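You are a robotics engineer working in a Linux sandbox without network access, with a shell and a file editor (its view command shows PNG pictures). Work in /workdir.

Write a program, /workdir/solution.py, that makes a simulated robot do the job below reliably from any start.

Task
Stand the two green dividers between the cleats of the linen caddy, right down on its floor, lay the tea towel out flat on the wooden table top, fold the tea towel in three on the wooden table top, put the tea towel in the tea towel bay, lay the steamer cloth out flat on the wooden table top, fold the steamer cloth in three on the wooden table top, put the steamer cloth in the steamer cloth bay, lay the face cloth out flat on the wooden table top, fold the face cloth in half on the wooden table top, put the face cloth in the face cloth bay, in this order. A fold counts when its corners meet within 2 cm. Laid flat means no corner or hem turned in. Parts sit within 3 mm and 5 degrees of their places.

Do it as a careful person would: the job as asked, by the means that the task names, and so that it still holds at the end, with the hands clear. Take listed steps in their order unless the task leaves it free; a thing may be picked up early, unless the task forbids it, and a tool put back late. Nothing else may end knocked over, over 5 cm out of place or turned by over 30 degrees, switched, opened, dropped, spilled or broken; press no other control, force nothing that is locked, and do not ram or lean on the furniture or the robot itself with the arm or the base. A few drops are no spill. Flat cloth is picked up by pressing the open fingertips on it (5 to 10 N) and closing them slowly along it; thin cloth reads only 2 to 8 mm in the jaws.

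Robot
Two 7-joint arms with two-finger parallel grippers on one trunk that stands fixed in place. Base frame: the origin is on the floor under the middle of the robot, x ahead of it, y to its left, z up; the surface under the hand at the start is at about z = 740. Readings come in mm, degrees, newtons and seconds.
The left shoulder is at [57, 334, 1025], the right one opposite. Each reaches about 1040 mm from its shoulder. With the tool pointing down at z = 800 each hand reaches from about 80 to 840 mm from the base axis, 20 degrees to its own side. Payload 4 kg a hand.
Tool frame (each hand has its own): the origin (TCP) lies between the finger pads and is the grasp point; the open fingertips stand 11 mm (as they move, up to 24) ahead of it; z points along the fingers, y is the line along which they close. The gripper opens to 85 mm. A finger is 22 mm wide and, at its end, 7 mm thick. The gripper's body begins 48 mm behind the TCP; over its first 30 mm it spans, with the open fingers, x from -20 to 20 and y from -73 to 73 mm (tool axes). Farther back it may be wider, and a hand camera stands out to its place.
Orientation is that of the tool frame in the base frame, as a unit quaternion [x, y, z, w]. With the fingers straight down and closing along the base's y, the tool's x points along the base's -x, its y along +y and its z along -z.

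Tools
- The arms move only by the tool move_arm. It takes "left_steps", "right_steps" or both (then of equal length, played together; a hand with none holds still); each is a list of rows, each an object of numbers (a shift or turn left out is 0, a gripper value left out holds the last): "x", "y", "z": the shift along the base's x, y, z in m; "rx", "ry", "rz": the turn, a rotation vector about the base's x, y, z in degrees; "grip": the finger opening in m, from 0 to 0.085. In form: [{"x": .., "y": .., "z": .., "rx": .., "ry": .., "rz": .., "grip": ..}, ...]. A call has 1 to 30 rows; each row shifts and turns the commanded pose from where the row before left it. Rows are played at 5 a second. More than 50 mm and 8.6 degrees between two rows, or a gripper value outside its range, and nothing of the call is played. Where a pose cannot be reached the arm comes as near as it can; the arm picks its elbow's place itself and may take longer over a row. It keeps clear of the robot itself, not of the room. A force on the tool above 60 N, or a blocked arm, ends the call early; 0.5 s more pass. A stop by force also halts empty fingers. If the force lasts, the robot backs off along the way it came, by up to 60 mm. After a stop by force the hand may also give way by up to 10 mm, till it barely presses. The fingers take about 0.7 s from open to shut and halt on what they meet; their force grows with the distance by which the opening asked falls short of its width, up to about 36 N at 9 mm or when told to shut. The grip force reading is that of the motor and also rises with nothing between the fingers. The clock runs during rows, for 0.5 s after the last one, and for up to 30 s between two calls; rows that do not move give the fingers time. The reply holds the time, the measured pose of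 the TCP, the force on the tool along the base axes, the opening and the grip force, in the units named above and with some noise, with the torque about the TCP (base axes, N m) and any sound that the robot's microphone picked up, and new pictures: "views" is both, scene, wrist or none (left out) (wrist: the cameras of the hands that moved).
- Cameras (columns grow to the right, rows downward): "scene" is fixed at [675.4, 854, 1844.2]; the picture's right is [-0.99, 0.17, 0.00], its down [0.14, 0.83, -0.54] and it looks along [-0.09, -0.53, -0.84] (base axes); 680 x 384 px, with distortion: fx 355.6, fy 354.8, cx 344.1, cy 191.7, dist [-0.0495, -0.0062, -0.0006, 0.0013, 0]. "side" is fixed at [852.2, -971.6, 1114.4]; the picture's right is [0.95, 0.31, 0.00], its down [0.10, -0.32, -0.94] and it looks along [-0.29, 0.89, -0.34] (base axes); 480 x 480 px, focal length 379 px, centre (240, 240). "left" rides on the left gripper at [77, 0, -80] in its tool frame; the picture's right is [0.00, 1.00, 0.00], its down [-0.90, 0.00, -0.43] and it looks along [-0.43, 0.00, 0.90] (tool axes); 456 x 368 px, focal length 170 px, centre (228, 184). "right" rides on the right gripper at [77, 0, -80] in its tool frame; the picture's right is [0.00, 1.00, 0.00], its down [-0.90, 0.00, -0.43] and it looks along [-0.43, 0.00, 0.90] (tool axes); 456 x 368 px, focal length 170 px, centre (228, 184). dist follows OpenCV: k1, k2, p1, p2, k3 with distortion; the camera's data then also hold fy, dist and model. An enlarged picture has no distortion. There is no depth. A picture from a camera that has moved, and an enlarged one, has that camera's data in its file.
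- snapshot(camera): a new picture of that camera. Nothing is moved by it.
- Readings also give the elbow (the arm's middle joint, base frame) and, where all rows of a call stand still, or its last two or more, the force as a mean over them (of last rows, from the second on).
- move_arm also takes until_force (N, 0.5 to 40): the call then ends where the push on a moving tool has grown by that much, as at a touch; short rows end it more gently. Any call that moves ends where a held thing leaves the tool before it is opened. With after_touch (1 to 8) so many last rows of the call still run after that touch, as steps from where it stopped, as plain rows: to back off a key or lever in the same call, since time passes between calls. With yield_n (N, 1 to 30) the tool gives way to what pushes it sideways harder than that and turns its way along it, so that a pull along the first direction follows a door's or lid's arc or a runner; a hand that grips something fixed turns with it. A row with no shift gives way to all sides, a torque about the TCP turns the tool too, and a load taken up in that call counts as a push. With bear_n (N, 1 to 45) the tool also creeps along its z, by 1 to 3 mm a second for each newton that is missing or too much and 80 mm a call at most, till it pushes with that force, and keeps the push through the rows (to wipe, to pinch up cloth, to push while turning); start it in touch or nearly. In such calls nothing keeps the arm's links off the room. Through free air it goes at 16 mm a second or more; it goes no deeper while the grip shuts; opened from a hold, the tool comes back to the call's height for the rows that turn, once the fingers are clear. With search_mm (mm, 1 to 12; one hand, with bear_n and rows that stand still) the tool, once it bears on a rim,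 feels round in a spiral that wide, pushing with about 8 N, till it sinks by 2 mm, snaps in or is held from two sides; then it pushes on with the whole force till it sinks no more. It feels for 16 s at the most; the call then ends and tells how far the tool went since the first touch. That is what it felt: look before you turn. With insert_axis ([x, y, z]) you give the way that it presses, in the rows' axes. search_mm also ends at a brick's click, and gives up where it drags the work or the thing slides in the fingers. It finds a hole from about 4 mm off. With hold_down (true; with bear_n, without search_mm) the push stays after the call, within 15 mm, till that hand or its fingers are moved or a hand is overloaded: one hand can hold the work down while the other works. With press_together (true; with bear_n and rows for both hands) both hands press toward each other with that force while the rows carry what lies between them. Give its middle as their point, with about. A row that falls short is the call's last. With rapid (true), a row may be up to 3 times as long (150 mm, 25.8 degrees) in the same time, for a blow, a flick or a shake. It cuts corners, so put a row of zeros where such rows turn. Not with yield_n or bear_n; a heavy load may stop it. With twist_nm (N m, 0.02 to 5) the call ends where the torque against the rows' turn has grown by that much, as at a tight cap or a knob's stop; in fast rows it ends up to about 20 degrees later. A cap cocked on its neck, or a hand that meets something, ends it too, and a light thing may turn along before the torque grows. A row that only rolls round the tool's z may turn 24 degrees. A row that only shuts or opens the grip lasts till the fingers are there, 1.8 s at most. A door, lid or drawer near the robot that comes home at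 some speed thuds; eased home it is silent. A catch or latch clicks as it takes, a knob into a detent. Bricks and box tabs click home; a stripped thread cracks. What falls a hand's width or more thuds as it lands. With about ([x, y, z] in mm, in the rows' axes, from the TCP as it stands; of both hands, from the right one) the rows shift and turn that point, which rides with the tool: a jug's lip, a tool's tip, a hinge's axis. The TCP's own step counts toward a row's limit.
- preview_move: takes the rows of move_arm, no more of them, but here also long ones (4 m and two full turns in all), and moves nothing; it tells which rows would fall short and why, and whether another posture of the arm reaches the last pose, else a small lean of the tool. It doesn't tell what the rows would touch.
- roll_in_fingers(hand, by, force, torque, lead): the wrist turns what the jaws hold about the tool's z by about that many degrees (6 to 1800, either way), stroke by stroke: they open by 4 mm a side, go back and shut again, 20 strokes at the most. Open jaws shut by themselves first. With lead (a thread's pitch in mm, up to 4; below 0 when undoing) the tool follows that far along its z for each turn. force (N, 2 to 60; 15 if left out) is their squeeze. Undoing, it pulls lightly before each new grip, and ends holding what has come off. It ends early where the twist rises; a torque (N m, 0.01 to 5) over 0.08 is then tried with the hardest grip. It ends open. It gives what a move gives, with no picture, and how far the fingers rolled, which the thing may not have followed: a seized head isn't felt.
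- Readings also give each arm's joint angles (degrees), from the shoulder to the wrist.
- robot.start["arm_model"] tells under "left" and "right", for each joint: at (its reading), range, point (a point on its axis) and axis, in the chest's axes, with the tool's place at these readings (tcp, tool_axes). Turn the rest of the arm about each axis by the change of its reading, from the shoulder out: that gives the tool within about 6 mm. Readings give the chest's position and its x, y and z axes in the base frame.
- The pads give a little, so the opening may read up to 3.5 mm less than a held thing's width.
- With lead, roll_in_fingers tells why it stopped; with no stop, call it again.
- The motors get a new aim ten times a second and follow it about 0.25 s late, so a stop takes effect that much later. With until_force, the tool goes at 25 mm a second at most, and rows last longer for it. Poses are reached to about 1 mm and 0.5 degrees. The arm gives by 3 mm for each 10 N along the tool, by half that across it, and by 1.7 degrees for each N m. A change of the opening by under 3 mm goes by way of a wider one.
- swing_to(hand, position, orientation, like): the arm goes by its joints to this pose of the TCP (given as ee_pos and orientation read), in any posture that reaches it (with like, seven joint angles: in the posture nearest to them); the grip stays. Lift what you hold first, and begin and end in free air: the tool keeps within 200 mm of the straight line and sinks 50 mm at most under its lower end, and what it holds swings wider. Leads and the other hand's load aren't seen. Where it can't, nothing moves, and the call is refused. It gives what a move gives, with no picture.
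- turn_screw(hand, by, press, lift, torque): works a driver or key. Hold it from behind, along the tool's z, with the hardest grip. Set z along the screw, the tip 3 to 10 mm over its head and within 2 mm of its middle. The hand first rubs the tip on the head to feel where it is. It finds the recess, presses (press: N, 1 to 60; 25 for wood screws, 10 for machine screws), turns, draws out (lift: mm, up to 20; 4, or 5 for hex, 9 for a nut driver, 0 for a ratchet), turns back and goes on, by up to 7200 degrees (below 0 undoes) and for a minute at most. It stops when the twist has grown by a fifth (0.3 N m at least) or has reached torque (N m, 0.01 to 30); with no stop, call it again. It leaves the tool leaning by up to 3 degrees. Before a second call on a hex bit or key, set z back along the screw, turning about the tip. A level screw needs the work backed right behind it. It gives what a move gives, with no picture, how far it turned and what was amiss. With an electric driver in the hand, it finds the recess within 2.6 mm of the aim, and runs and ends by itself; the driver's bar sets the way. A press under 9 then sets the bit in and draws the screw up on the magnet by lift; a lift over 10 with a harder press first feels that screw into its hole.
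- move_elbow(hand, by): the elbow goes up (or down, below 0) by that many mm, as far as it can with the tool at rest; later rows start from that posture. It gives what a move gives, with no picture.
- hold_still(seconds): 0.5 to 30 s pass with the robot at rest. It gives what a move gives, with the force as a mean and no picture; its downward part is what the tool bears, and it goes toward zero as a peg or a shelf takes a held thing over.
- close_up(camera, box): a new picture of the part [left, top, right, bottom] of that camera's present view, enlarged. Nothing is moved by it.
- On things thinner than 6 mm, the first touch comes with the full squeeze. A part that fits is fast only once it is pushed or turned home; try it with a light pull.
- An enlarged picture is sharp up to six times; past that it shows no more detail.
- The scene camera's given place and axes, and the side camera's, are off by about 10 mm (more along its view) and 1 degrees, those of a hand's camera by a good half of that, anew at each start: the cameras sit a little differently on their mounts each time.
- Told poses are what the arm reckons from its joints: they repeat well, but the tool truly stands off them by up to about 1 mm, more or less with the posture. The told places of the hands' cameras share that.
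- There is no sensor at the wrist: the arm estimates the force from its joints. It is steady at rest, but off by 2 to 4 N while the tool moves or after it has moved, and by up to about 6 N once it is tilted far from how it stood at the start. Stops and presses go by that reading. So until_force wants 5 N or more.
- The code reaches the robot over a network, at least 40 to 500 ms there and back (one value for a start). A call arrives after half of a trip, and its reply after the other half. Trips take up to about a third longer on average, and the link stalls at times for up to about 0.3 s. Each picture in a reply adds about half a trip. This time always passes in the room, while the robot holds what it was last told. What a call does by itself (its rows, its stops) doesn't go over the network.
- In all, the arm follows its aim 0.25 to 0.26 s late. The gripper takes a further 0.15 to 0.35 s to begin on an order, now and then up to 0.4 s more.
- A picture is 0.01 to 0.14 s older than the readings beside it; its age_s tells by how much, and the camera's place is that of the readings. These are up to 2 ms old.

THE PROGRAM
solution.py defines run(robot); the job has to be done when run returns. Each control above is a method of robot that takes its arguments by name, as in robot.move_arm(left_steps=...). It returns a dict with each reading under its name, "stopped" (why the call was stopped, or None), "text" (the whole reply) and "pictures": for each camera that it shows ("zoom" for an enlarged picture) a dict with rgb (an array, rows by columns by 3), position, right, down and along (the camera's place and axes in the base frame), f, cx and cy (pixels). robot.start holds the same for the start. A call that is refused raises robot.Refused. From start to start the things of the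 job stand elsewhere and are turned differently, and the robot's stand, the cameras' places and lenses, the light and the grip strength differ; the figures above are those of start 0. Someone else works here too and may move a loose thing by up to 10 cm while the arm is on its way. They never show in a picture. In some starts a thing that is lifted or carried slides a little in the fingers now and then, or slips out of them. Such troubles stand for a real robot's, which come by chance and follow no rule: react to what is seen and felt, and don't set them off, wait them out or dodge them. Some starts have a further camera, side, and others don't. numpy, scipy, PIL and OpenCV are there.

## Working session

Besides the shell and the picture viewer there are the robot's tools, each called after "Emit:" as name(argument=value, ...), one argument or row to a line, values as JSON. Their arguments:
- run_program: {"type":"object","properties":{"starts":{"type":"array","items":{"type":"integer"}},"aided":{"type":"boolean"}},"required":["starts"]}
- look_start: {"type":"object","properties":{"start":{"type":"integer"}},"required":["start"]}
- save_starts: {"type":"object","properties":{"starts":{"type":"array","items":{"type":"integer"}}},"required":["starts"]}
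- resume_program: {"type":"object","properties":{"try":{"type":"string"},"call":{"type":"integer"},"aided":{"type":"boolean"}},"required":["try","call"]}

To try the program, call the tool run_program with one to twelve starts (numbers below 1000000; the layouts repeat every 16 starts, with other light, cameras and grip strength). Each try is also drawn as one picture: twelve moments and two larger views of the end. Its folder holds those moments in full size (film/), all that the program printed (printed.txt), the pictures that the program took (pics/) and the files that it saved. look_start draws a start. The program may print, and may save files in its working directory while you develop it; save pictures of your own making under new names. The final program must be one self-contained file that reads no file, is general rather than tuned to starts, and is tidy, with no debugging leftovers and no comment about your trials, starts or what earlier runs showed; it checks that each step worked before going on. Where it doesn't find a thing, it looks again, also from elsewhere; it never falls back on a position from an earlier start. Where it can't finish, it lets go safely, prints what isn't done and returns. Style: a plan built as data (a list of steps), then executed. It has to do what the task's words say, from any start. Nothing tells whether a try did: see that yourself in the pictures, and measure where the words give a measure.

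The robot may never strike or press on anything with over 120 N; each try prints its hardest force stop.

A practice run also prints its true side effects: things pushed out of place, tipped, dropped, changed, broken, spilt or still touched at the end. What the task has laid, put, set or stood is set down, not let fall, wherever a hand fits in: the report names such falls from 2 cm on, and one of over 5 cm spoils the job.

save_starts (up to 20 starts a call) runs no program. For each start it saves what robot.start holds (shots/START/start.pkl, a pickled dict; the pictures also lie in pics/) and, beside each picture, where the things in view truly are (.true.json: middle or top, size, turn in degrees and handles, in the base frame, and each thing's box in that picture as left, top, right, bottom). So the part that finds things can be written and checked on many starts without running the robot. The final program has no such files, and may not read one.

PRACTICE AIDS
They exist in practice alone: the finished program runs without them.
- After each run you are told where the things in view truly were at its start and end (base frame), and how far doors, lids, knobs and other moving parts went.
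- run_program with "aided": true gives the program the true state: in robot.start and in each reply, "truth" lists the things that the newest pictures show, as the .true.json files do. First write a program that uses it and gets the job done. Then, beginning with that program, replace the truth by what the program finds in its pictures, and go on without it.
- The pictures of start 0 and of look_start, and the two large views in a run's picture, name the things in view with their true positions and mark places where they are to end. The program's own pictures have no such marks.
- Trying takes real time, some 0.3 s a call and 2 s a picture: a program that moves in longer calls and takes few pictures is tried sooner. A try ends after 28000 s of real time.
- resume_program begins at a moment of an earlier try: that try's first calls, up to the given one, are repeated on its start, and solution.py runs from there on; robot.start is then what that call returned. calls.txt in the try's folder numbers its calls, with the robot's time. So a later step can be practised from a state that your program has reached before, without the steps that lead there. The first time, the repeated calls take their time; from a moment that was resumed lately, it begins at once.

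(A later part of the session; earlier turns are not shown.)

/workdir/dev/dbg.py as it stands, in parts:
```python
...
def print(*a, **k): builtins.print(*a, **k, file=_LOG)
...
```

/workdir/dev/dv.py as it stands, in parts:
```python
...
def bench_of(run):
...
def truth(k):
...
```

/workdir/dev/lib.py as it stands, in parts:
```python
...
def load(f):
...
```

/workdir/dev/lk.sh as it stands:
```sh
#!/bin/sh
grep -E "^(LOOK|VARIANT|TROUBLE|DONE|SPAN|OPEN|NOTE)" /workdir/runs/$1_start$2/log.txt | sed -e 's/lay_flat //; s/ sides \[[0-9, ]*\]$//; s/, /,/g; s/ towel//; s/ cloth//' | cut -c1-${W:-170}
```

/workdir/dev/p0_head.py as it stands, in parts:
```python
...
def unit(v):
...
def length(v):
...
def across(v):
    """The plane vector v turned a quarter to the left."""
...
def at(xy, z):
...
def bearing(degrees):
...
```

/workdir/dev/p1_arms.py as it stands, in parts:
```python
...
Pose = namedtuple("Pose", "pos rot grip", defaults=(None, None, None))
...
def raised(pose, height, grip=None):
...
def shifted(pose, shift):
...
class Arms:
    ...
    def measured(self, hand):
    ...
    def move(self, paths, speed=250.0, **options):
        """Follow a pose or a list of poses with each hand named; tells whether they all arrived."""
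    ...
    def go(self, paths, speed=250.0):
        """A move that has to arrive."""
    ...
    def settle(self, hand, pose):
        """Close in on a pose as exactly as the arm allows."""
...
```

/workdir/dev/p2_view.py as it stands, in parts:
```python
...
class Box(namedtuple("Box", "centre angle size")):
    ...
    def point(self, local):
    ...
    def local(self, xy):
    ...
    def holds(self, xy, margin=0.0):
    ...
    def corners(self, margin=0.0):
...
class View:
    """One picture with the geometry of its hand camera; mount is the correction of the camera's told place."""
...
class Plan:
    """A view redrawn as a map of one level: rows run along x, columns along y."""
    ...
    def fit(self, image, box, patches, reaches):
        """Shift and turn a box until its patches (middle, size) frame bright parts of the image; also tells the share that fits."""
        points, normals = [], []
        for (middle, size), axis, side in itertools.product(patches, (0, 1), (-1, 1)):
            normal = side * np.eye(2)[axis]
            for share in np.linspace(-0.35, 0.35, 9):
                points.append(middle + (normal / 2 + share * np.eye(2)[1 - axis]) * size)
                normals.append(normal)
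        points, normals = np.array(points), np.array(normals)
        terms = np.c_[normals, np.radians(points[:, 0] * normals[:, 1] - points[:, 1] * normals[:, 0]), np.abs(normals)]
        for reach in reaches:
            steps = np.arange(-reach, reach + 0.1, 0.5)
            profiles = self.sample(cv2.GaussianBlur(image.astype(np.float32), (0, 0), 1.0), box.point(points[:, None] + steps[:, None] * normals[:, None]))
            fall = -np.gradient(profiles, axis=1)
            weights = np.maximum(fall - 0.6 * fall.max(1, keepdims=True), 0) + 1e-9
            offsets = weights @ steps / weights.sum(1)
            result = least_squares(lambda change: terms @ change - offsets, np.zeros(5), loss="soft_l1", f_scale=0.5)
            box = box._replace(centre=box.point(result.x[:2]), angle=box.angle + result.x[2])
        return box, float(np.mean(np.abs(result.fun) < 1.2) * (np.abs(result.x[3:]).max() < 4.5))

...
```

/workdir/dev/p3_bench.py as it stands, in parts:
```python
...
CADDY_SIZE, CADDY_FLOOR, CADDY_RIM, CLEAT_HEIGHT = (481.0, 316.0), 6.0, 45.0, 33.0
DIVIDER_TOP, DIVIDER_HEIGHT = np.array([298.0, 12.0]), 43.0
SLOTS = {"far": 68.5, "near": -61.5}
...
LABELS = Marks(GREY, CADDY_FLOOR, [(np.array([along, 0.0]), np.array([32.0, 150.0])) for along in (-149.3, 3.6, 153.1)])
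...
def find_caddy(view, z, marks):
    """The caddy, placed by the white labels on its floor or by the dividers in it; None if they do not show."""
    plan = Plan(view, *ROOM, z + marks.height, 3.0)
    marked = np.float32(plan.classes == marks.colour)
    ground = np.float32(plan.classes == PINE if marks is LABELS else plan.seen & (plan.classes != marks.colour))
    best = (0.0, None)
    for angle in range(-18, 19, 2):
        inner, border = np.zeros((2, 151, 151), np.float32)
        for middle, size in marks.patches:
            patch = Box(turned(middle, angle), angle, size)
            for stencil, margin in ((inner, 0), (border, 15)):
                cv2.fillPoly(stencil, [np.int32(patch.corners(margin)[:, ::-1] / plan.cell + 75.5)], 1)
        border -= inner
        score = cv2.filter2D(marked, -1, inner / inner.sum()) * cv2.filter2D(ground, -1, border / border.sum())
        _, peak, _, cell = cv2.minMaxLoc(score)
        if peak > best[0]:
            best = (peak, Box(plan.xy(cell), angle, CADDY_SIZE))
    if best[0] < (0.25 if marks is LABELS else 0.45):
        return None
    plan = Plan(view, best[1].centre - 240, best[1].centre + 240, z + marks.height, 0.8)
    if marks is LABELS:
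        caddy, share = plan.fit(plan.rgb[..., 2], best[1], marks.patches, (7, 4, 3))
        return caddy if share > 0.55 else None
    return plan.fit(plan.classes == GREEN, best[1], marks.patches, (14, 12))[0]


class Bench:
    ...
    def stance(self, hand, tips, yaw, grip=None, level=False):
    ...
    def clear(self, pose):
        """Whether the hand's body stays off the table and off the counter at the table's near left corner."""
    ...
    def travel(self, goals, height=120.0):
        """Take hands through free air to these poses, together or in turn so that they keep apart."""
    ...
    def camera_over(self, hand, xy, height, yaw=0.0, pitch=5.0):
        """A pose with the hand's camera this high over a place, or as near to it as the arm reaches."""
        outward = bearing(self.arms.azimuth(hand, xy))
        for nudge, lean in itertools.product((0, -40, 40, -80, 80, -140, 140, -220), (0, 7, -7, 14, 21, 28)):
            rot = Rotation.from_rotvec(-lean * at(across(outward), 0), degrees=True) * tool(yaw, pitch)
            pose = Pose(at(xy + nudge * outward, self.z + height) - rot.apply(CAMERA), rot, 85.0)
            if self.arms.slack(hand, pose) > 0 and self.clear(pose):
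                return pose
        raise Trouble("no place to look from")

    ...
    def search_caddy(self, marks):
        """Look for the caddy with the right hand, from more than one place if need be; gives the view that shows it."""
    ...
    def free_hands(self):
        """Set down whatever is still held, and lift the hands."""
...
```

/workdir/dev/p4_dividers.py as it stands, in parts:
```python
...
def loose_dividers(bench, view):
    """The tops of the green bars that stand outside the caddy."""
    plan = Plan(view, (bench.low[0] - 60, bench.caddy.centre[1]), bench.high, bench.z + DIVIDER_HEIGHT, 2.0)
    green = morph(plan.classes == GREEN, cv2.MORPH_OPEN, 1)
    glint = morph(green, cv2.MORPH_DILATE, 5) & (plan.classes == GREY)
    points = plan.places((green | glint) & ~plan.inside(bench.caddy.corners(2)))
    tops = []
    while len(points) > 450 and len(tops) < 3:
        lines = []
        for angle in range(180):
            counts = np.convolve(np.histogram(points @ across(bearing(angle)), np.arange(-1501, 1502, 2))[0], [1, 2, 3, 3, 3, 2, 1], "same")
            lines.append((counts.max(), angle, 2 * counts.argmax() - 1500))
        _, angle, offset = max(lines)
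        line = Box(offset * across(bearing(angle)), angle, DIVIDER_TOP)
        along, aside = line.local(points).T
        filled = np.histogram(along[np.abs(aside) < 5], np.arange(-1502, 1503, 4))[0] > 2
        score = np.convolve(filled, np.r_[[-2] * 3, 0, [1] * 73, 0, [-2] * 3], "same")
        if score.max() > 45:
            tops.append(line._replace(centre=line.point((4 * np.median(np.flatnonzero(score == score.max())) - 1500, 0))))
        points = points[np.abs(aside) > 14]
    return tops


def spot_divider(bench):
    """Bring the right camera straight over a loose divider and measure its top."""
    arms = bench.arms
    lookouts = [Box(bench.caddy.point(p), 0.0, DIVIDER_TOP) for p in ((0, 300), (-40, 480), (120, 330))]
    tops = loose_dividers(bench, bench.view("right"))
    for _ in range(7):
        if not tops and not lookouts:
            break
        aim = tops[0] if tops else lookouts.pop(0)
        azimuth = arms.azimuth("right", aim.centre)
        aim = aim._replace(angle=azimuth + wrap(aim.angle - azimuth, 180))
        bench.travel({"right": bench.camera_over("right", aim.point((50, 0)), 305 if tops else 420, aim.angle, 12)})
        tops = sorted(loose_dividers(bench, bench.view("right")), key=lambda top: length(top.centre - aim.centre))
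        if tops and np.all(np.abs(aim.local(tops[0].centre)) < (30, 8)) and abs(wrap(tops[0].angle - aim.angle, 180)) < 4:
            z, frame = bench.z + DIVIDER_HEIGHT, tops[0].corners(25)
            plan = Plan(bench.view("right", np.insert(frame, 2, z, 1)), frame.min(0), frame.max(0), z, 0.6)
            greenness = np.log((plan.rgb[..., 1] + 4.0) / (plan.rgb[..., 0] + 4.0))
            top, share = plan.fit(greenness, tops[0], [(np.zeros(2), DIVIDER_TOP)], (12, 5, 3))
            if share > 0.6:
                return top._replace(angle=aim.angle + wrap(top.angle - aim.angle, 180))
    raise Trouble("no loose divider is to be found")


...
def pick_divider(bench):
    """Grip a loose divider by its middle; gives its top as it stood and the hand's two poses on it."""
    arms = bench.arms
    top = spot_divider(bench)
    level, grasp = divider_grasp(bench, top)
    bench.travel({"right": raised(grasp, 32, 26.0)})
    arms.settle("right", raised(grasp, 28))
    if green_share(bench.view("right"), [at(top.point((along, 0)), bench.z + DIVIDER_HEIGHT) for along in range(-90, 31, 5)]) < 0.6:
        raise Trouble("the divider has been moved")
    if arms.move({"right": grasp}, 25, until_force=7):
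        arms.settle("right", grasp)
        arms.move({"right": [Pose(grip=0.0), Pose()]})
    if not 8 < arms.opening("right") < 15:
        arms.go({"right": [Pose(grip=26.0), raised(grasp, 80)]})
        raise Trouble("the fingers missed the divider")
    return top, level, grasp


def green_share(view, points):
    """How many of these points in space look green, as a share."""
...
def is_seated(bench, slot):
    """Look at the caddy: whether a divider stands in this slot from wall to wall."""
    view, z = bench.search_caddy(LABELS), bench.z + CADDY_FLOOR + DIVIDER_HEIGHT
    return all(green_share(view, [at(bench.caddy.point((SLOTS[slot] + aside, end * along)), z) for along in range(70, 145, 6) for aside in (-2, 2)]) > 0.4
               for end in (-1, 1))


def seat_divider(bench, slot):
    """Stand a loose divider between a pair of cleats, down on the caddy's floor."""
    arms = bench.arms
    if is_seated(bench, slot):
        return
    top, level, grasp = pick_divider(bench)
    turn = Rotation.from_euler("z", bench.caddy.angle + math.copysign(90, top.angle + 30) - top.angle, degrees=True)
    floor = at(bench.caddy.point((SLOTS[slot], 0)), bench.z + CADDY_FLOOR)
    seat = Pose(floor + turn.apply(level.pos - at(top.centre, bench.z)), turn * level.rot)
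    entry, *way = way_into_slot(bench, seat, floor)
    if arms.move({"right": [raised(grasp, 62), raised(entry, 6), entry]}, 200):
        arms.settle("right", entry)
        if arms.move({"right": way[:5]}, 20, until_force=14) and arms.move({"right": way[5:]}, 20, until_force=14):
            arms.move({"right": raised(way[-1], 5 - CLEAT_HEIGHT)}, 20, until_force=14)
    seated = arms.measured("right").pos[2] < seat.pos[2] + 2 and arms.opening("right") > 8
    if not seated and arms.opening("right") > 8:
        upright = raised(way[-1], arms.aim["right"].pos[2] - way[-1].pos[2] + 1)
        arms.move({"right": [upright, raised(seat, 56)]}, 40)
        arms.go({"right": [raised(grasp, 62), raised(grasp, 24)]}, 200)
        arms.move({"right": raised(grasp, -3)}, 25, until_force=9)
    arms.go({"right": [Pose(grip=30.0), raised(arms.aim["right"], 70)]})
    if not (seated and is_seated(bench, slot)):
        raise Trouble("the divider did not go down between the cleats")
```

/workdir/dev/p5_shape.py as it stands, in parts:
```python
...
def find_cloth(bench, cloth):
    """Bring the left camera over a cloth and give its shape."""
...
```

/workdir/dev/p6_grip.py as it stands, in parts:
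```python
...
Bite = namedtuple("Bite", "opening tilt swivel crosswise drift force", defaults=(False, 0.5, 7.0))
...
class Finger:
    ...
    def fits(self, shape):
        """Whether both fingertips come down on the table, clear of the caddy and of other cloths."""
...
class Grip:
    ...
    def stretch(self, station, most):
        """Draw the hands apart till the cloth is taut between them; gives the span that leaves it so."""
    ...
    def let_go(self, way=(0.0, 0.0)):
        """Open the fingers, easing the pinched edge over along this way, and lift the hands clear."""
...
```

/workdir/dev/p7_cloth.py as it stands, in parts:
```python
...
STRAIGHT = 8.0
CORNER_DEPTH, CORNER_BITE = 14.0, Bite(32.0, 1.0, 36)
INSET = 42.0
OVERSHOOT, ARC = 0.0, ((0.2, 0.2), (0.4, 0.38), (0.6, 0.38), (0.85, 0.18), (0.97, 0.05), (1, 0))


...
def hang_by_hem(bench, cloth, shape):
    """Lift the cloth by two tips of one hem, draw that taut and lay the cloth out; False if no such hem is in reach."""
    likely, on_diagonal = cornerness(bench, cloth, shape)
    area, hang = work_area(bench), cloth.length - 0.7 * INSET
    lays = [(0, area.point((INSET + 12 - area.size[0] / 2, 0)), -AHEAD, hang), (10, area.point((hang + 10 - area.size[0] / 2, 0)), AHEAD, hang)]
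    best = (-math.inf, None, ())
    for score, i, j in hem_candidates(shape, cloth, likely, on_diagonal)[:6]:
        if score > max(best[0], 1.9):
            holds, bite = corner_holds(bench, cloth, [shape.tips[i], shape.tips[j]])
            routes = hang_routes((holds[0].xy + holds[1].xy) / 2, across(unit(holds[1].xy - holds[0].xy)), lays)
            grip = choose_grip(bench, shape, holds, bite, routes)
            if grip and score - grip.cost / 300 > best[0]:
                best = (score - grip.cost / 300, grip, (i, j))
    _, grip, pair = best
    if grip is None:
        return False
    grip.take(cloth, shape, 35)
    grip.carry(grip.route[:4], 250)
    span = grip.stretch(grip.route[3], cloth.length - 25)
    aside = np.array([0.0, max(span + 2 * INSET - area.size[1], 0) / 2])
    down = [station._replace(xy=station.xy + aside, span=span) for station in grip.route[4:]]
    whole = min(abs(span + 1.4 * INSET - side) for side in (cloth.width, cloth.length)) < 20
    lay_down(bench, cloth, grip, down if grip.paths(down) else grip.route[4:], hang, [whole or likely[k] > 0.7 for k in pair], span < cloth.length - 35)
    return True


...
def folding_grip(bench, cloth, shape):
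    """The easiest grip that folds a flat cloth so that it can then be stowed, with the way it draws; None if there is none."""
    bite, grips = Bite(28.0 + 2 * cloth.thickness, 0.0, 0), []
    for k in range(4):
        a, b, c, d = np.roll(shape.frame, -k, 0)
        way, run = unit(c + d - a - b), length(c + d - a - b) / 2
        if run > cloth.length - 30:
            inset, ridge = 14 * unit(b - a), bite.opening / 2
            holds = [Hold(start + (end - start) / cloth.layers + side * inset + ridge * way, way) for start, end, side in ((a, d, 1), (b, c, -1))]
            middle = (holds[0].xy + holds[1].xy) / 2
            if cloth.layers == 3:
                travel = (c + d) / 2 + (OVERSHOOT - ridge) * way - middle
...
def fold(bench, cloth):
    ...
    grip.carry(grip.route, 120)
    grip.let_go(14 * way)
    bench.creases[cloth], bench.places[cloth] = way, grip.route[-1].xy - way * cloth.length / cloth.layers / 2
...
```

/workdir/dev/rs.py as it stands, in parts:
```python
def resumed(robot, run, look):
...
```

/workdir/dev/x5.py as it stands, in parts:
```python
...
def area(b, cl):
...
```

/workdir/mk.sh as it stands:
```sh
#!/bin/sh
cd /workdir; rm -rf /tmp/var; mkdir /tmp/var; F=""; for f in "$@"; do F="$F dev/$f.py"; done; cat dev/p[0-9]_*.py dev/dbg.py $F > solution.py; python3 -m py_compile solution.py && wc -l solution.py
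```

```bash
cd /workdir && python3 - <<'E'
import re
def sub(f, a, b):
    s = open(f).read(); assert s.count(a) == 1, (f, a, s.count(a)); open(f, 'w').write(s.replace(a, b))
f = 'dev/p4_dividers.py'
sub(f, '''    tops = []
    while len(points) > 450 and len(tops) < 3:
        lines = []
        for angle in range(180):
            counts = np.convolve(np.histogram(points @ across(bearing(angle)), np.arange(-1501, 1502, 2))[0], [1, 2, 3, 3, 3, 2, 1], "same")
''', '''    tops, unclaimed = [], points
    for _ in range(4):
        lines = []
        for angle in range(180):
            counts = np.convolve(np.histogram(unclaimed @ across(bearing(angle)), np.arange(-1501, 1502, 2))[0], [1, 2, 3, 3, 3, 2, 1], "same")
''')
sub(f, '''        if score.max() > 45:
            tops.append(line._replace(centre=line.point((4 * np.median(np.flatnonzero(score == score.max())) - 1500, 0))))
        points = points[np.abs(aside) > 14]
    return tops
''', '''        if score.max() > 25 and max(lines)[0] > 300:
            tops.append(line._replace(centre=line.point((4 * np.median(np.flatnonzero(score == score.max())) - 1500, 0))))
        unclaimed = unclaimed[np.abs(line.local(unclaimed)[:, 1]) > 25]
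    return tops
''')
sub(f, "((0, 300), (-40, 480), (120, 330))", "((-30, 235), (-30, 380), (-30, 60), (120, 330))")
sub(f, "            if share > 0.6:", "            if share > 0.5:")
sub(f, '''    bench.travel({"right": raised(grasp, 32, 26.0)})
    arms.settle("right", raised(grasp, 28))
''', '''    if bench.caddy.holds(top.centre, 36):
        grasp = shifted(grasp, at(2.5 * across(bearing(bench.caddy.angle)), 0))
    bench.travel({"right": raised(grasp, 32, 23.0)})
    arms.settle("right", raised(grasp, 28))
''')
sub(f, "[Pose(grip=26.0), raised(grasp, 80)]", "[Pose(grip=23.0), raised(grasp, 80)]")
sub(f, '''    """Look at the caddy: whether a divider stands in this slot from wall to wall."""
    view, z = bench.search_caddy(LABELS), bench.z + CADDY_FLOOR + DIVIDER_HEIGHT
    return all(green_share(view, [at(bench.caddy.point((SLOTS[slot] + aside, end * along)), z) for along in range(70, 145, 6) for aside in (-2, 2)]) > 0.4
               for end in (-1, 1))
''', '''    """Whether a divider shows in this slot from wall to wall and, pressed on its top, proves to stand on the floor."""
    view, z = bench.search_caddy(LABELS), bench.z + CADDY_FLOOR + DIVIDER_HEIGHT
    for end in (-1, 1):
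        if green_share(view, [at(bench.caddy.point((SLOTS[slot] + aside, end * along)), z) for along in range(70, 145, 6) for aside in (-2, 2)]) < 0.4:
            return False
    touch = bench.stance("right", at(bench.caddy.point((SLOTS[slot], 0)), z), bench.caddy.angle, 0.0, level=True)
    bench.travel({"right": raised(touch, 24, 0.0)})
    bench.arms.move({"right": raised(touch, -8)}, 25, until_force=10)
    height = bench.arms.measured("right").pos[2] - touch.pos[2]
    bench.arms.go({"right": raised(touch, 70)})
    return abs(height) < 2.5
''')
sub(f, "seat.pos[2] + 2 and", "seat.pos[2] + 8 and")
f = 'dev/p2_view.py'
sub(f, '''        return box, float(np.mean(np.abs(result.fun) < 1.2) * (np.abs(result.x[3:]).max() < 4.5))''',
'''        fits = (np.abs(result.fun) < 1.2) & (fall.max(1) > 0.25 * np.median(fall.max(1))) & (np.abs(result.x[3:]).max() < 4.5)
        return box, fits.reshape(len(patches), 4, -1).mean((0, 2)).min()''')
sub(f, "also tells the share that fits.", "also tells how well the worst side fits.")
f = 'dev/p3_bench.py'
sub(f, "(0, -40, 40, -80, 80, -140, 140, -220)", "(0, -40, 40, -80, 80, -140, 140, -220, -320, -450)")
E
cat > /tmp/t.py <<'E'
exec(open('/workdir/dev/dv.py').read().split("if __name__")[0])
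_fit = Plan.fit
LAST = []
def fit(self, *a):
    r = _fit(self, *a); LAST.append(r[1]); return r
Plan.fit = fit
for run in sorted(os.path.basename(r) for r in glob.glob('/workdir/runs/0[12][38]_start*')):
    if run[:3] == '013': continue
    LAST.clear(); b, files = bench_of(run); k = int(run.split('start')[1])
    find_caddy(View(load(files[5]), b.mount), 740., LABELS)
    out = ['caddy %.2f' % LAST[-1]]
    for z in sorted(glob.glob('/workdir/runs/%s/pics/*_zoom.png' % run))[:2]:
        f = z[:-12] + '%03d_right.png' % (int(z[-12:-9]) - 1)
        if not os.path.exists(f): continue
        v = View(load(f), b.mount)
        tops = sorted(loose_dividers(b, v), key=lambda t: length(t.centre - v.eye[:2] + 50 * unit(-v.axes[:2, 1])))
        frame = tops[0].corners(25); plan = Plan(View(load(z), b.mount), frame.min(0), frame.max(0), 783., 0.6)
        g = np.log((plan.rgb[..., 1] + 4.0) / (plan.rgb[..., 0] + 4.0))
        top, share = plan.fit(g, tops[0], [(np.zeros(2), DIVIDER_TOP)], (12, 5, 3))
        t = min(truth(k)[0], key=lambda t: length(t[0] - top.centre))
        out.append('%d coarse %s fine %s share %.2f' % (len(tops), np.round(tops[0].centre - t[0]), np.round(top.centre - t[0], 1), share))
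    print(run, ' | '.join(out))
E
python3 /tmp/t.py
```

```text
Traceback (most recent call last):
  File "/tmp/t.py", line 9, in <module>
    LAST.clear(); b, files = bench_of(run); k = int(run.split('start')[1])
                             ~~~~~~~~^^^^^
  File "<string>", line 10, in bench_of
AttributeError: 'NoneType' object has no attribute 'corners'
```

```bash
cd /workdir && cat > dev/ed.py <<'E'
def sub(f, a, b):
    f = '/workdir/dev/' + f + '.py'; s = open(f).read(); assert s.count(a) == 1, (f, a, s.count(a)); open(f, 'w').write(s.replace(a, b))
E
python3 - <<'E'
exec(open('/workdir/dev/ed.py').read())
sub('p2_view', ".mean((0, 2)).min()", ".mean((0, 2))")
sub('p2_view', "also tells how well the worst side fits.", "also tells the share of each side that fits.")
sub('p3_bench', "caddy, share = plan.fit", "caddy, shares = plan.fit")
sub('p3_bench', "if share > 0.55", "if shares.mean() > 0.55")
sub('p4_dividers', "top, share = plan.fit", "top, shares = plan.fit")
sub('p4_dividers', "if share > 0.5:", "if shares.min() > 0.5:")
E
sed -i 's/LAST.append(r\[1\])/LAST.append(r[1].mean())/; s/, 1), share))/, 1), share.min()))/' /tmp/t.py; python3 /tmp/t.py
```

```text
018_start16 caddy 0.91 | 2 coarse [ 1. -1.] fine [ 1.1 -0.8] share 1.00 | 1 coarse [ 1. -0.] fine [ 0.  -0.2] share 1.00
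018_start17 caddy 0.94 | 1 coarse [ 2. -0.] fine [ 0.4 -0.6] share 1.00 | 1 coarse [ 2. -0.] fine [ 0.7 -0.6] share 1.00
018_start18 caddy 1.00 | 2 coarse [-0. -1.] fine [-0.  -1.6] share 1.00 | 1 coarse [ 2. -0.] fine [-0.2 -0.9] share 1.00
018_start19 caddy 1.00 | 2 coarse [ 0. -0.] fine [0.7 0.3] share 1.00 | 1 coarse [4. 1.] fine [0.9 0.6] share 1.00
018_start20 caddy 1.00 | 3 coarse [ -9. -27.] fine [-11.2 -29.2] share 0.00 | 2 coarse [2. 3.] fine [ 1.5 -0.3] share 1.00
018_start21 caddy 1.00 | 2 coarse [-1.  1.] fine [ 0.6 -0.1] share 1.00 | 1 coarse [ 2. -0.] fine [ 0.5 -0. ] share 1.00
018_start22 caddy 0.94 | 2 coarse [-1. -1.] fine [-1.7  0.4] share 1.00 | 2 coarse [-0.  2.] fine [-1.2  0.6] share 1.00
018_start23 caddy 1.00 | 2 coarse [1. 0.] fine [0.4 0.2] share 1.00 | 1 coarse [0. 1.] fine [0.1 0.7] share 0.89
018_start28 caddy 0.92 | 4 coarse [-1. -0.] fine [-0.3 -0.3] share 1.00 | 4 coarse [-1. -0.] fine [-0.3 -0.4] share 1.00
018_start29 caddy 1.00 | 3 coarse [-1. -0.] fine [-0.9 -0.7] share 1.00 | 1 coarse [ 1. -0.] fine [ 0.  -0.3] share 1.00
018_start30 caddy 0.99 | 2 coarse [1. 1.] fine [-0.4  0.7] share 1.00 | 2 coarse [1. 1.] fine [-0.1  0.5] share 1.00
018_start31 caddy 1.00 | 2 coarse [-5.  1.] fine [ 0.5 -0.3] share 1.00 | 1 coarse [ 1. -2.] fine [ 0.6 -1.1] share 1.00
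023_start16 caddy 0.90 | 2 coarse [ 1. -1.] fine [ 1. -1.] share 1.00 | 1 coarse [ 1. -0.] fine [ 0.4 -0.3] share 1.00
023_start17 caddy 0.86 | 1 coarse [ 2. -0.] fine [ 0.2 -0.8] share 1.00 | 1 coarse [-3.  1.] fine [ 1.1 -0.6] share 1.00
023_start18 caddy 1.00 | 2 coarse [-0. -1.] fine [ 0.1 -1.7] share 1.00 | 1 coarse [ 0. -2.] fine [-0.3 -0.9] share 1.00
023_start19 caddy 1.00 | 2 coarse [ 0. -0.] fine [0.8 0.4] share 1.00 | 2 coarse [ 0. -0.] fine [ 0.7 -0.1] share 1.00
023_start20 caddy 1.00 | 3 coarse [2. 3.] fine [ 1.3 -0.4] share 1.00 | 1 coarse [ 2. -1.] fine [ 1.4 -1.4] share 1.00
023_start21 caddy 1.00 | 2 coarse [-1.  1.] fine [0.1 0. ] share 1.00 | 1 coarse [ 2. -0.] fine [ 0.7 -0.2] share 1.00
023_start22 caddy 0.88 | 2 coarse [-4. -0.] fine [-1.7  0.6] share 1.00 | 2 coarse [-1. -1.] fine [0.4 0.2] share 1.00
023_start24 caddy 0.91 | 2 coarse [1. 1.] fine [0.3 0.5] share 1.00 | 1 coarse [ 2. -1.] fine [0.2 0.1] share 1.00
023_start25 caddy 1.00 | 2 coarse [ 1. -0.] fine [0.9 0.4] share 1.00
023_start28 caddy 1.00 | 2 coarse [-1. -0.] fine [-0.2 -0.3] share 1.00
023_start30 caddy 1.00 | 2 coarse [1. 1.] fine [-0.6  0.6] share 1.00 | 1 coarse [-2.  0.] fine [-1.5  0.1] share 1.00
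023_start31 caddy 0.99 | 2 coarse [-5.  1.] fine [ 0.7 -0.3] share 1.00 | 1 coarse [ 1. -2.] fine [ 0.9 -1.2] share 1.00
```

```bash
cd /workdir && for k in 16 18 20 21 31; do echo == $k; dev/lk.sh 023 $k | grep -E "fold|stow|TROUBLE Undone" | grep -v "could not be" | cut -c1-175; done; cat dev/looks.py | head -30
```

```text
== 16
LOOK 11 fold tea area 1.03 sides [381. 254. 385. 256.] fault 7 [[764,-10,741],[755,223,741],[372,210,742],[383,-40,741]] open 0.98 top 752
OPEN fold [2.1,0.0] (26.0,30.0,0.25,9.0)
TROUBLE Trouble 426 fold the tea in three the fingers missed the tea towel
LOOK 12 fold tea area 0.98 sides [348. 254. 385. 259.] fault 11 [[737,-32,741],[756,204,741],[379,208,744],[387,-43,741]] open 0.93 top 754
TROUBLE Undone 430 fold the tea in three the tea towel no longer lies flat within reach
LOOK 15 fold tea area 1.04 sides [382. 257. 387. 256.] fault 4 [[734,-39,749],[756,209,743],[373,234,742],[352,-15,741]] open 0.98 top 752
OPEN fold [1.5,2.1] (26.0,30.0,0.25,9.0)
LOOK 16 fold tea area 0.37 sides [134. 273. 131. 262.] fault 10 [[470,-19,753],[503,228,756],[376,247,744],[364,-6,741]] open 0.34 top 762
TROUBLE Undone 487 fold the tea in three the corners of the tea towel do not meet
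== 18
LOOK 19 fold tea area 1.02 sides [388. 251. 376. 256.] fault 6 [[360,328,745],[363,74,750],[743,88,752],[722,321,741]] open 0.97 top 752
OPEN fold [1.7,2.3] (28.0,38.0,0.0,7.0)
LOOK 20 fold tea area 0.38 sides [137. 261. 141. 255.] fault 8 [[327,332,746],[347,78,744],[477,92,755],[451,323,749]] open 0.36 top 757
DONE 592 fold the tea in three
LOOK 21 stow tea area 0.38 sides [136. 262. 141. 255.] fault 7 [[327,332,746],[347,78,744],[477,92,755],[451,323,749]] open 0.36 top 757
OPEN stow [3.3,5.0] (26.0,30.0,0.25,9.0)
LOOK 22 stow tea area 0.35 sides [134. 257. 124. 261.] fault 11 [[272,-37,750],[275,-280,760],[395,-284,758],[383,-54,757]] open 0.33 top 769
== 20
LOOK 24 fold tea area 1.02 sides [383. 255. 384. 250.] fault 7 [[388,-48,752],[370,186,758],[743,231,741],[755,-12,758]] open 0.97 top 758
OPEN fold [2.0,1.2] (28.0,38.0,0.5,7.0)
LOOK 25 fold tea area 0.37 sides [125. 269. 142. 256.] fault 10 [[389,-63,743],[367,184,741],[474,204,746],[478,-41,766]] open 0.35 top 766
DONE 748 fold the tea in three
LOOK 26 stow tea area 0.37 sides [126. 269. 141. 256.] fault 10 [[389,-63,743],[367,184,741],[474,204,746],[478,-41,766]] open 0.35 top 766
OPEN stow [8.0,5.2] (33.0,42.0,0.25,9.0)
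LOOK 27 stow tea area 0.38 sides [133. 270. 148. 251.] fault 13 [[396,-379,747],[449,-138,751],[488,-135,748],[468,-374,771]] open 0.36 top 773
TROUBLE Undone 783 put the tea in its bay the tea towel does not lie folded in its bay
== 21
LOOK 16 fold tea area 1.00 sides [383. 244. 369. 259.] fault 6 [[745,36,749],[733,259,741],[368,286,741],[367,36,752]] open 0.96 top 756
OPEN fold [2.0,2.3] (28.0,38.0,0.0,7.0)
LOOK 17 fold tea area 0.36 sides [134. 251. 134. 263.] fault 9 [[481,27,748],[463,265,743],[345,281,741],[350,34,745]] open 0.35 top 759
DONE 466 fold the tea in three
LOOK 18 stow tea area 0.36 sides [134. 250. 134. 264.] fault 9 [[481,27,748],[463,265,743],[345,281,741],[350,34,745]] open 0.35 top 759
OPEN stow [4.4,4.0] (26.0,30.0,0.25,9.0)
LOOK 19 stow tea area 0.35 sides [129. 260. 134. 257.] fault 15 [[436,-341,752],[430,-102,748],[327,-76,753],[326,-322,763]] open 0.34 top 778
== 31
LOOK 8 fold tea area 1.03 sides [383. 249. 385. 257.] fault 6 [[332,216,741],[341,-34,752],[716,-27,742],[717,218,744]] open 0.99 top 752
OPEN fold [1.7,1.7] (26.0,30.0,0.25,9.0)
LOOK 9 fold tea area 0.36 sides [129. 263. 134. 256.] fault 9 [[329,218,741],[341,-32,741],[451,-33,747],[461,217,745]] open 0.34 top 756
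DONE 314 fold the tea in three
LOOK 10 stow tea area 0.36 sides [129. 264. 134. 256.] fault 8 [[329,218,741],[341,-32,741],[451,-33,747],[461,217,745]] open 0.34 top 756
OPEN stow [6.7,4.1] (28.0,38.0,0.0,7.0)
LOOK 11 stow tea area 0.40 sides [140. 276. 153. 246.] fault 7 [[427,-111,757],[340,-334,747],[430,-384,752],[427,-139,774]] open 0.38 top 776
TROUBLE Undone 349 put the tea in its bay the tea towel does not lie folded in its bay
exec(open('/workdir/dev/lib.py').read())
def shape_of(d):
    cl=[c for c in CLOTHS if c.name==d['name']][0]
    class B: caddy=Box(*d['caddy'])
    p=Plan(View(d['pic'],d['mount']), d['low'], d['high']-0.4, d['z']+cl.thickness, 0.8)
    if d.get('bay'): return cl, Shape(p, max(itertools.islice(blobs(fabric(p, cl)), 4), key=lambda m: (m & p.inside(bay_of(B,cl).corners())).sum()))
    return cl, cloth_on_table(B, p, cl)
def draw(d, tag, size=270, half=240):
    cl,s=shape_of(d); m=(s.outline.min(0)+s.outline.max(0))/2; cell=2*half/size
    v=View(d['pic'],d['mount']); p=Plan(v,m-half,m+half,d['z']+cl.thickness,cell/2)
    im=cv2.resize(p.rgb[::-1,::-1],(size,size),interpolation=cv2.INTER_AREA).copy()
    P=lambda xy: tuple(np.int32(np.round((m+half-np.asarray(xy)[:2])[::-1]/cell)).tolist())
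    if d['truth']:
        for q in d['truth']['own_corners']: cv2.circle(im,P(q),4,(255,0,0))
    for acts,op,res in d['acts']:
        for (h,xy,inw),r in zip(acts,res):
            col=(0,255,0) if r>0.5 else (255,255,0)
            cv2.line(im,P(xy),P(xy-inw*max(op,5)),col,1); cv2.circle(im,P(xy),2,col,-1); cv2.putText(im,'%s%.1f'%(h[0],r),P(xy+(6,-6)),0,0.35,col)
    cv2.putText(im,'%s a%.2f o%.2f f%d'%(tag,s.area/cl.length/cl.width,d['truth']['lies_open'] if d['truth'] else 0,turned_in(s)[0][0]),(2,10),0,0.38,(255,255,255))
    cv2.putText(im,'%d,%d'%tuple(m),(2,size-4),0,0.35,(255,255,255))
    return im
if __name__=='__main__':
    ims=[]; size=int(os.environ.get('S',250)); half=int(os.environ.get('H',240))
    for a in sys.argv[2:]:
        r,*rest=a.split(':'); D=pickle.load(open('/workdir/runs/%s_start%s/looks.pkl'%tuple(r.split('/')),'rb'))
        ks=range(len(D)) if not rest else [k for part in rest[0].split(',') for k in (range(int(part.split('-')[0]),min(len(D),int(part.split('-')[-1])+1)))]
        ims+=[draw(D[k],'%s.%d'%(r.split('/')[1],k),size,half) for k in ks]
    show(ims,int(sys.argv[1]))
```

```bash
cd /workdir && S=340 H=165 python3 dev/looks.py 4 023/18:20,22 023/21:17,19 023/20:25,27 023/31:9,11 023/16:16
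```

```text
(no output)
```

View /tmp/m.png

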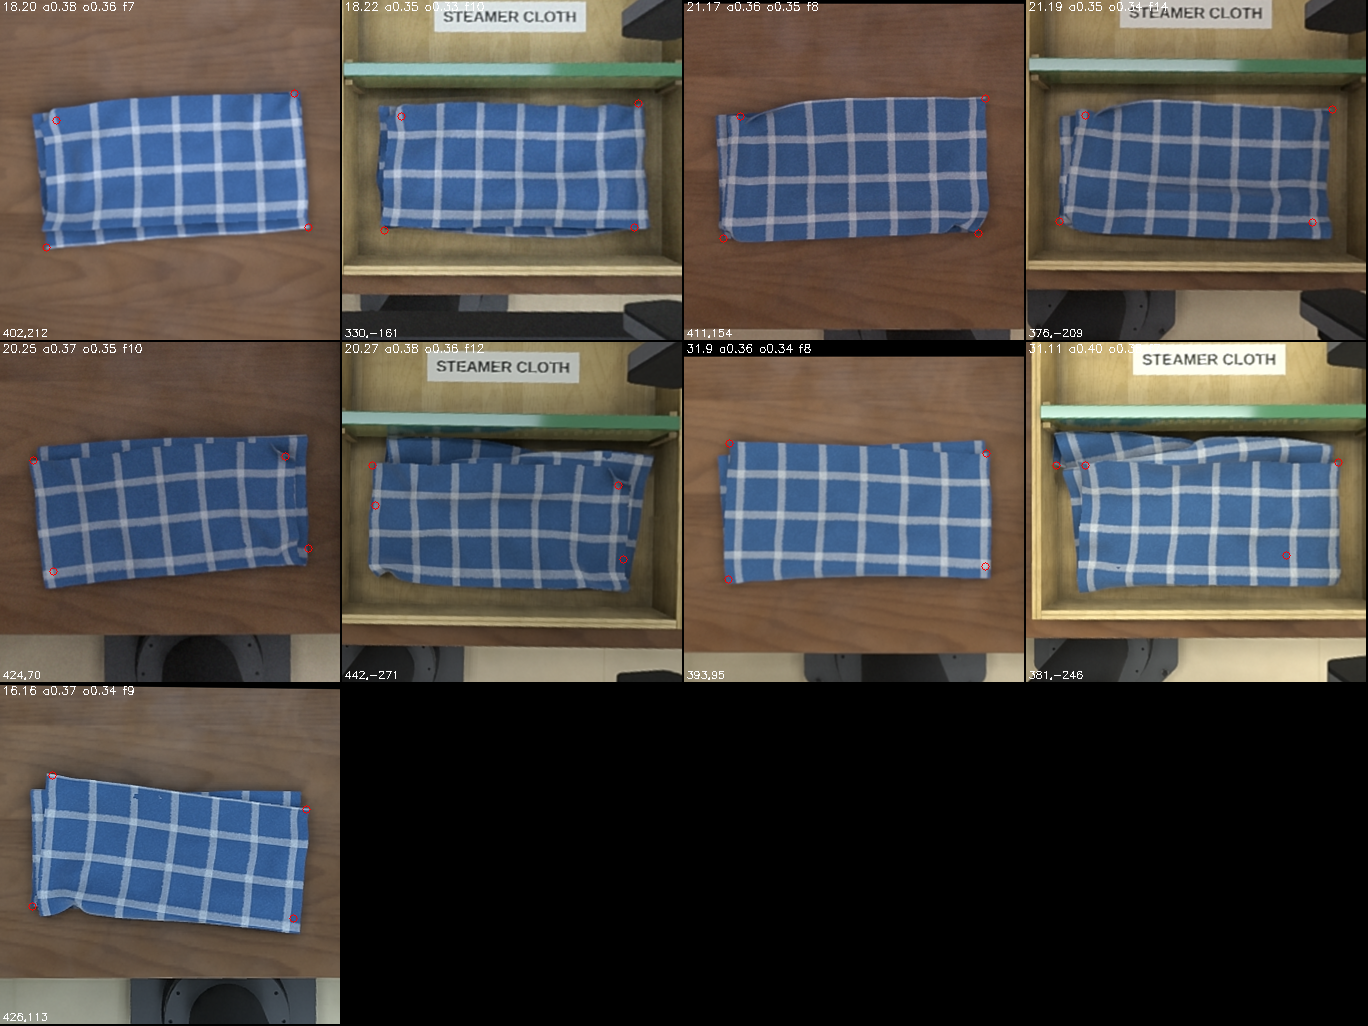

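```bash
cd /workdir && python3 - <<'E'
exec(open('/workdir/dev/ed.py').read())
f = 'p7_cloth'
sub(f, '''CORNER_DEPTH, CORNER_BITE = 14.0, Bite(32.0, 1.0, 36)
INSET = 42.0
OVERSHOOT, ARC = 0.0, ((0.2, 0.2), (0.4, 0.38), (0.6, 0.38), (0.85, 0.18), (0.97, 0.05), (1, 0))
''', '''CORNER_DEPTH, CORNER_BITE = 11.0, Bite(41.0, 0.0, 36, force=9.0)
INSET = 52.0
OVERSHOOT, ARC = 0.0, ((0.08, 0.2), (0.25, 0.38), (0.5, 0.45), (0.75, 0.38), (0.92, 0.2), (1, 0))
''')
sub(f, "    span = grip.stretch(grip.route[3], cloth.length - 25)\n", "    most = cloth.length - 1.4 * INSET + 25\n    span = grip.stretch(grip.route[3], most)\n")
sub(f, "span < cloth.length - 35)", "span < most - 10)")
sub(f, "max(span + 2 * INSET - area.size[1], 0)", "max(span + 1.6 * INSET - area.size[1], 0)")
sub(f, "Bite(28.0 + 2 * cloth.thickness, 0.0, 0), []", "Bite(36.0 + 2 * cloth.thickness, 0.0, 0, force=9.0), []")
sub(f, "    grip.let_go(14 * way)", "    grip.let_go(0.43 * grip.bite.opening * way)")
E
cat > dev/x9.py <<'E'
@guarded
def run(robot):
    b, cloth = resumed(robot, '018/18', 5)
    for k in range(4):
        s = find_cloth(b, cloth)
        try: hang_by_hem(b, cloth, s)
        except Trouble as e: print('TROUBLE', e); b.free_hands()
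    find_cloth(b, cloth)
E
./mk.sh r2 rs x9
```

```text
1597 solution.py
```

Emit:
resume_program(
  try="018_start18",
  call=143,
  aided=true,
)

```text
start 18: the program ran to its end; ended at 308 s after 30 calls; force stops 0; side effects: none; picture: runs/026_start18/film.png
truly, at the start (base frame, mm): caddy divider middle [420.0, 173.0, 761.0], turned 34.0 degrees; caddy divider middle [408.0, 49.0, 761.0], turned 4.0 degrees; tea towel middle [320.0, 447.0, 756.0], its own corners [[240.0, 563.0, 764.0], [222.0, 504.0, 741.0], [462.0, 391.0, 741.0], [444.0, 418.0, 741.0]], 27% lying open; wooden table top top [551.0, 250.0, 740.0], turned -90.0 degrees; tea towel bay top [334.0, -160.0, 746.0], turned -90.0 degrees; steamer cloth middle [622.0, 489.0, 755.0], its own corners [[607.0, 542.0, 741.0], [587.0, 440.0, 748.0], [626.0, 411.0, 748.0], [686.0, 595.0, 741.0]], 32% lying open; steamer cloth bay top [488.0, -160.0, 746.0], turned -90.0 degrees; face cloth middle [654.0, 217.0, 760.0], its own corners [[580.0, 281.0, 743.0], [602.0, 180.0, 743.0], [777.0, 137.0, 743.0], [698.0, 306.0, 744.0]], 34% lying open; face cloth bay top [638.0, -160.0, 746.0], turned -90.0 degrees; linen caddy middle [484.0, -160.0, 762.0], turned -90.0 degrees
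truly, at the end (base frame, mm): caddy divider middle [546.0, -161.0, 767.0], turned 90.0 degrees; caddy divider middle [416.0, -160.0, 767.0], turned 90.0 degrees; tea towel middle [477.0, 93.0, 752.0], its own corners [[618.0, 89.0, 753.0], [506.0, 91.0, 757.0], [478.0, 28.0, 741.0], [349.0, 69.0, 744.0]], 27% lying open; wooden table top top [551.0, 250.0, 740.0], turned -90.0 degrees; tea towel bay top [327.0, -160.0, 746.0], turned -90.0 degrees; steamer cloth middle [627.0, 488.0, 754.0], its own corners [[607.0, 542.0, 741.0], [588.0, 440.0, 748.0], [661.0, 399.0, 741.0], [686.0, 596.0, 741.0]], 34% lying open; steamer cloth bay top [481.0, -160.0, 746.0], turned -90.0 degrees; face cloth middle [460.0, 742.0, 752.0], its own corners [[595.0, 700.0, 743.0], [421.0, 791.0, 743.0], [308.0, 766.0, 743.0], [451.0, 652.0, 744.0]], 42% lying open; face cloth bay top [631.0, -160.0, 746.0], turned -90.0 degrees; linen caddy middle [477.0, -160.0, 762.0], turned -90.0 degrees; orange t-shirt middle [355.0, -544.0, 777.0], its own corners (two of the hem, then the upper outer ends) [[285.0, -546.0, 747.0], [346.0, -547.0, 746.0], [385.0, -641.0, 746.0], [298.0, -466.0, 751.0]], the middle of its top edge [440.0, -543.0, 748.0], 19% lying open; washing basket middle [453.0, -555.0, 777.0], turned -90.0 degrees; orange t-shirt middle [557.0, -563.0, 778.0], its own corners (two of the hem, then the upper outer ends) [[541.0, -606.0, 746.0], [544.0, -540.0, 746.0], [540.0, -473.0, 746.0], [596.0, -621.0, 746.0]], the middle of its top edge [561.0, -526.0, 793.0], 18% lying open
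```

```bash
cd /workdir && dev/lk.sh 026 18; grep -E "STROKE|STOP" runs/026_start18/log.txt | cut -c1-150; S=330 H=230 python3 dev/looks.py 4 026/18
```

```text
LOOK 0  tea area 1.03 sides [387. 255. 384. 254.] fault 13 [[718,316,744],[719,69,741],[341,63,742],[342,301,747]] open 0.98 top 754
OPEN hang_by_hem [3.6,2.0] 
SPAN 174 189
TROUBLE the could not be carried: it slipped or was out of reach
LOOK 1  tea area 0.29 sides [113. 268. 124. 253.] fault 33 [[618,89,753],[506,91,757],[478,28,741],[349,69,744]] open 0.27 top 781
LOOK 2  tea area 0.29 sides [110. 268. 127. 252.] fault 33 [[618,89,753],[506,91,757],[478,28,741],[349,69,744]] open 0.27 top 781
LOOK 3  tea area 0.29 sides [112. 267. 126. 252.] fault 33 [[618,89,753],[506,91,757],[478,28,741],[349,69,744]] open 0.27 top 781
LOOK 4  tea area 0.29 sides [110. 268. 129. 251.] fault 33 [[618,89,753],[506,91,757],[478,28,741],[349,69,744]] open 0.27 top 781
STROKE take [('right', [681.0, 105.0], 28, 8), ('left', [681.0, 280.0], -46, 0)] turn 0 end [689. 193.] cost 51
     STOP stopped in row 5 (left hand): the held thing left the tool; the commanded pose is now the measured one
```

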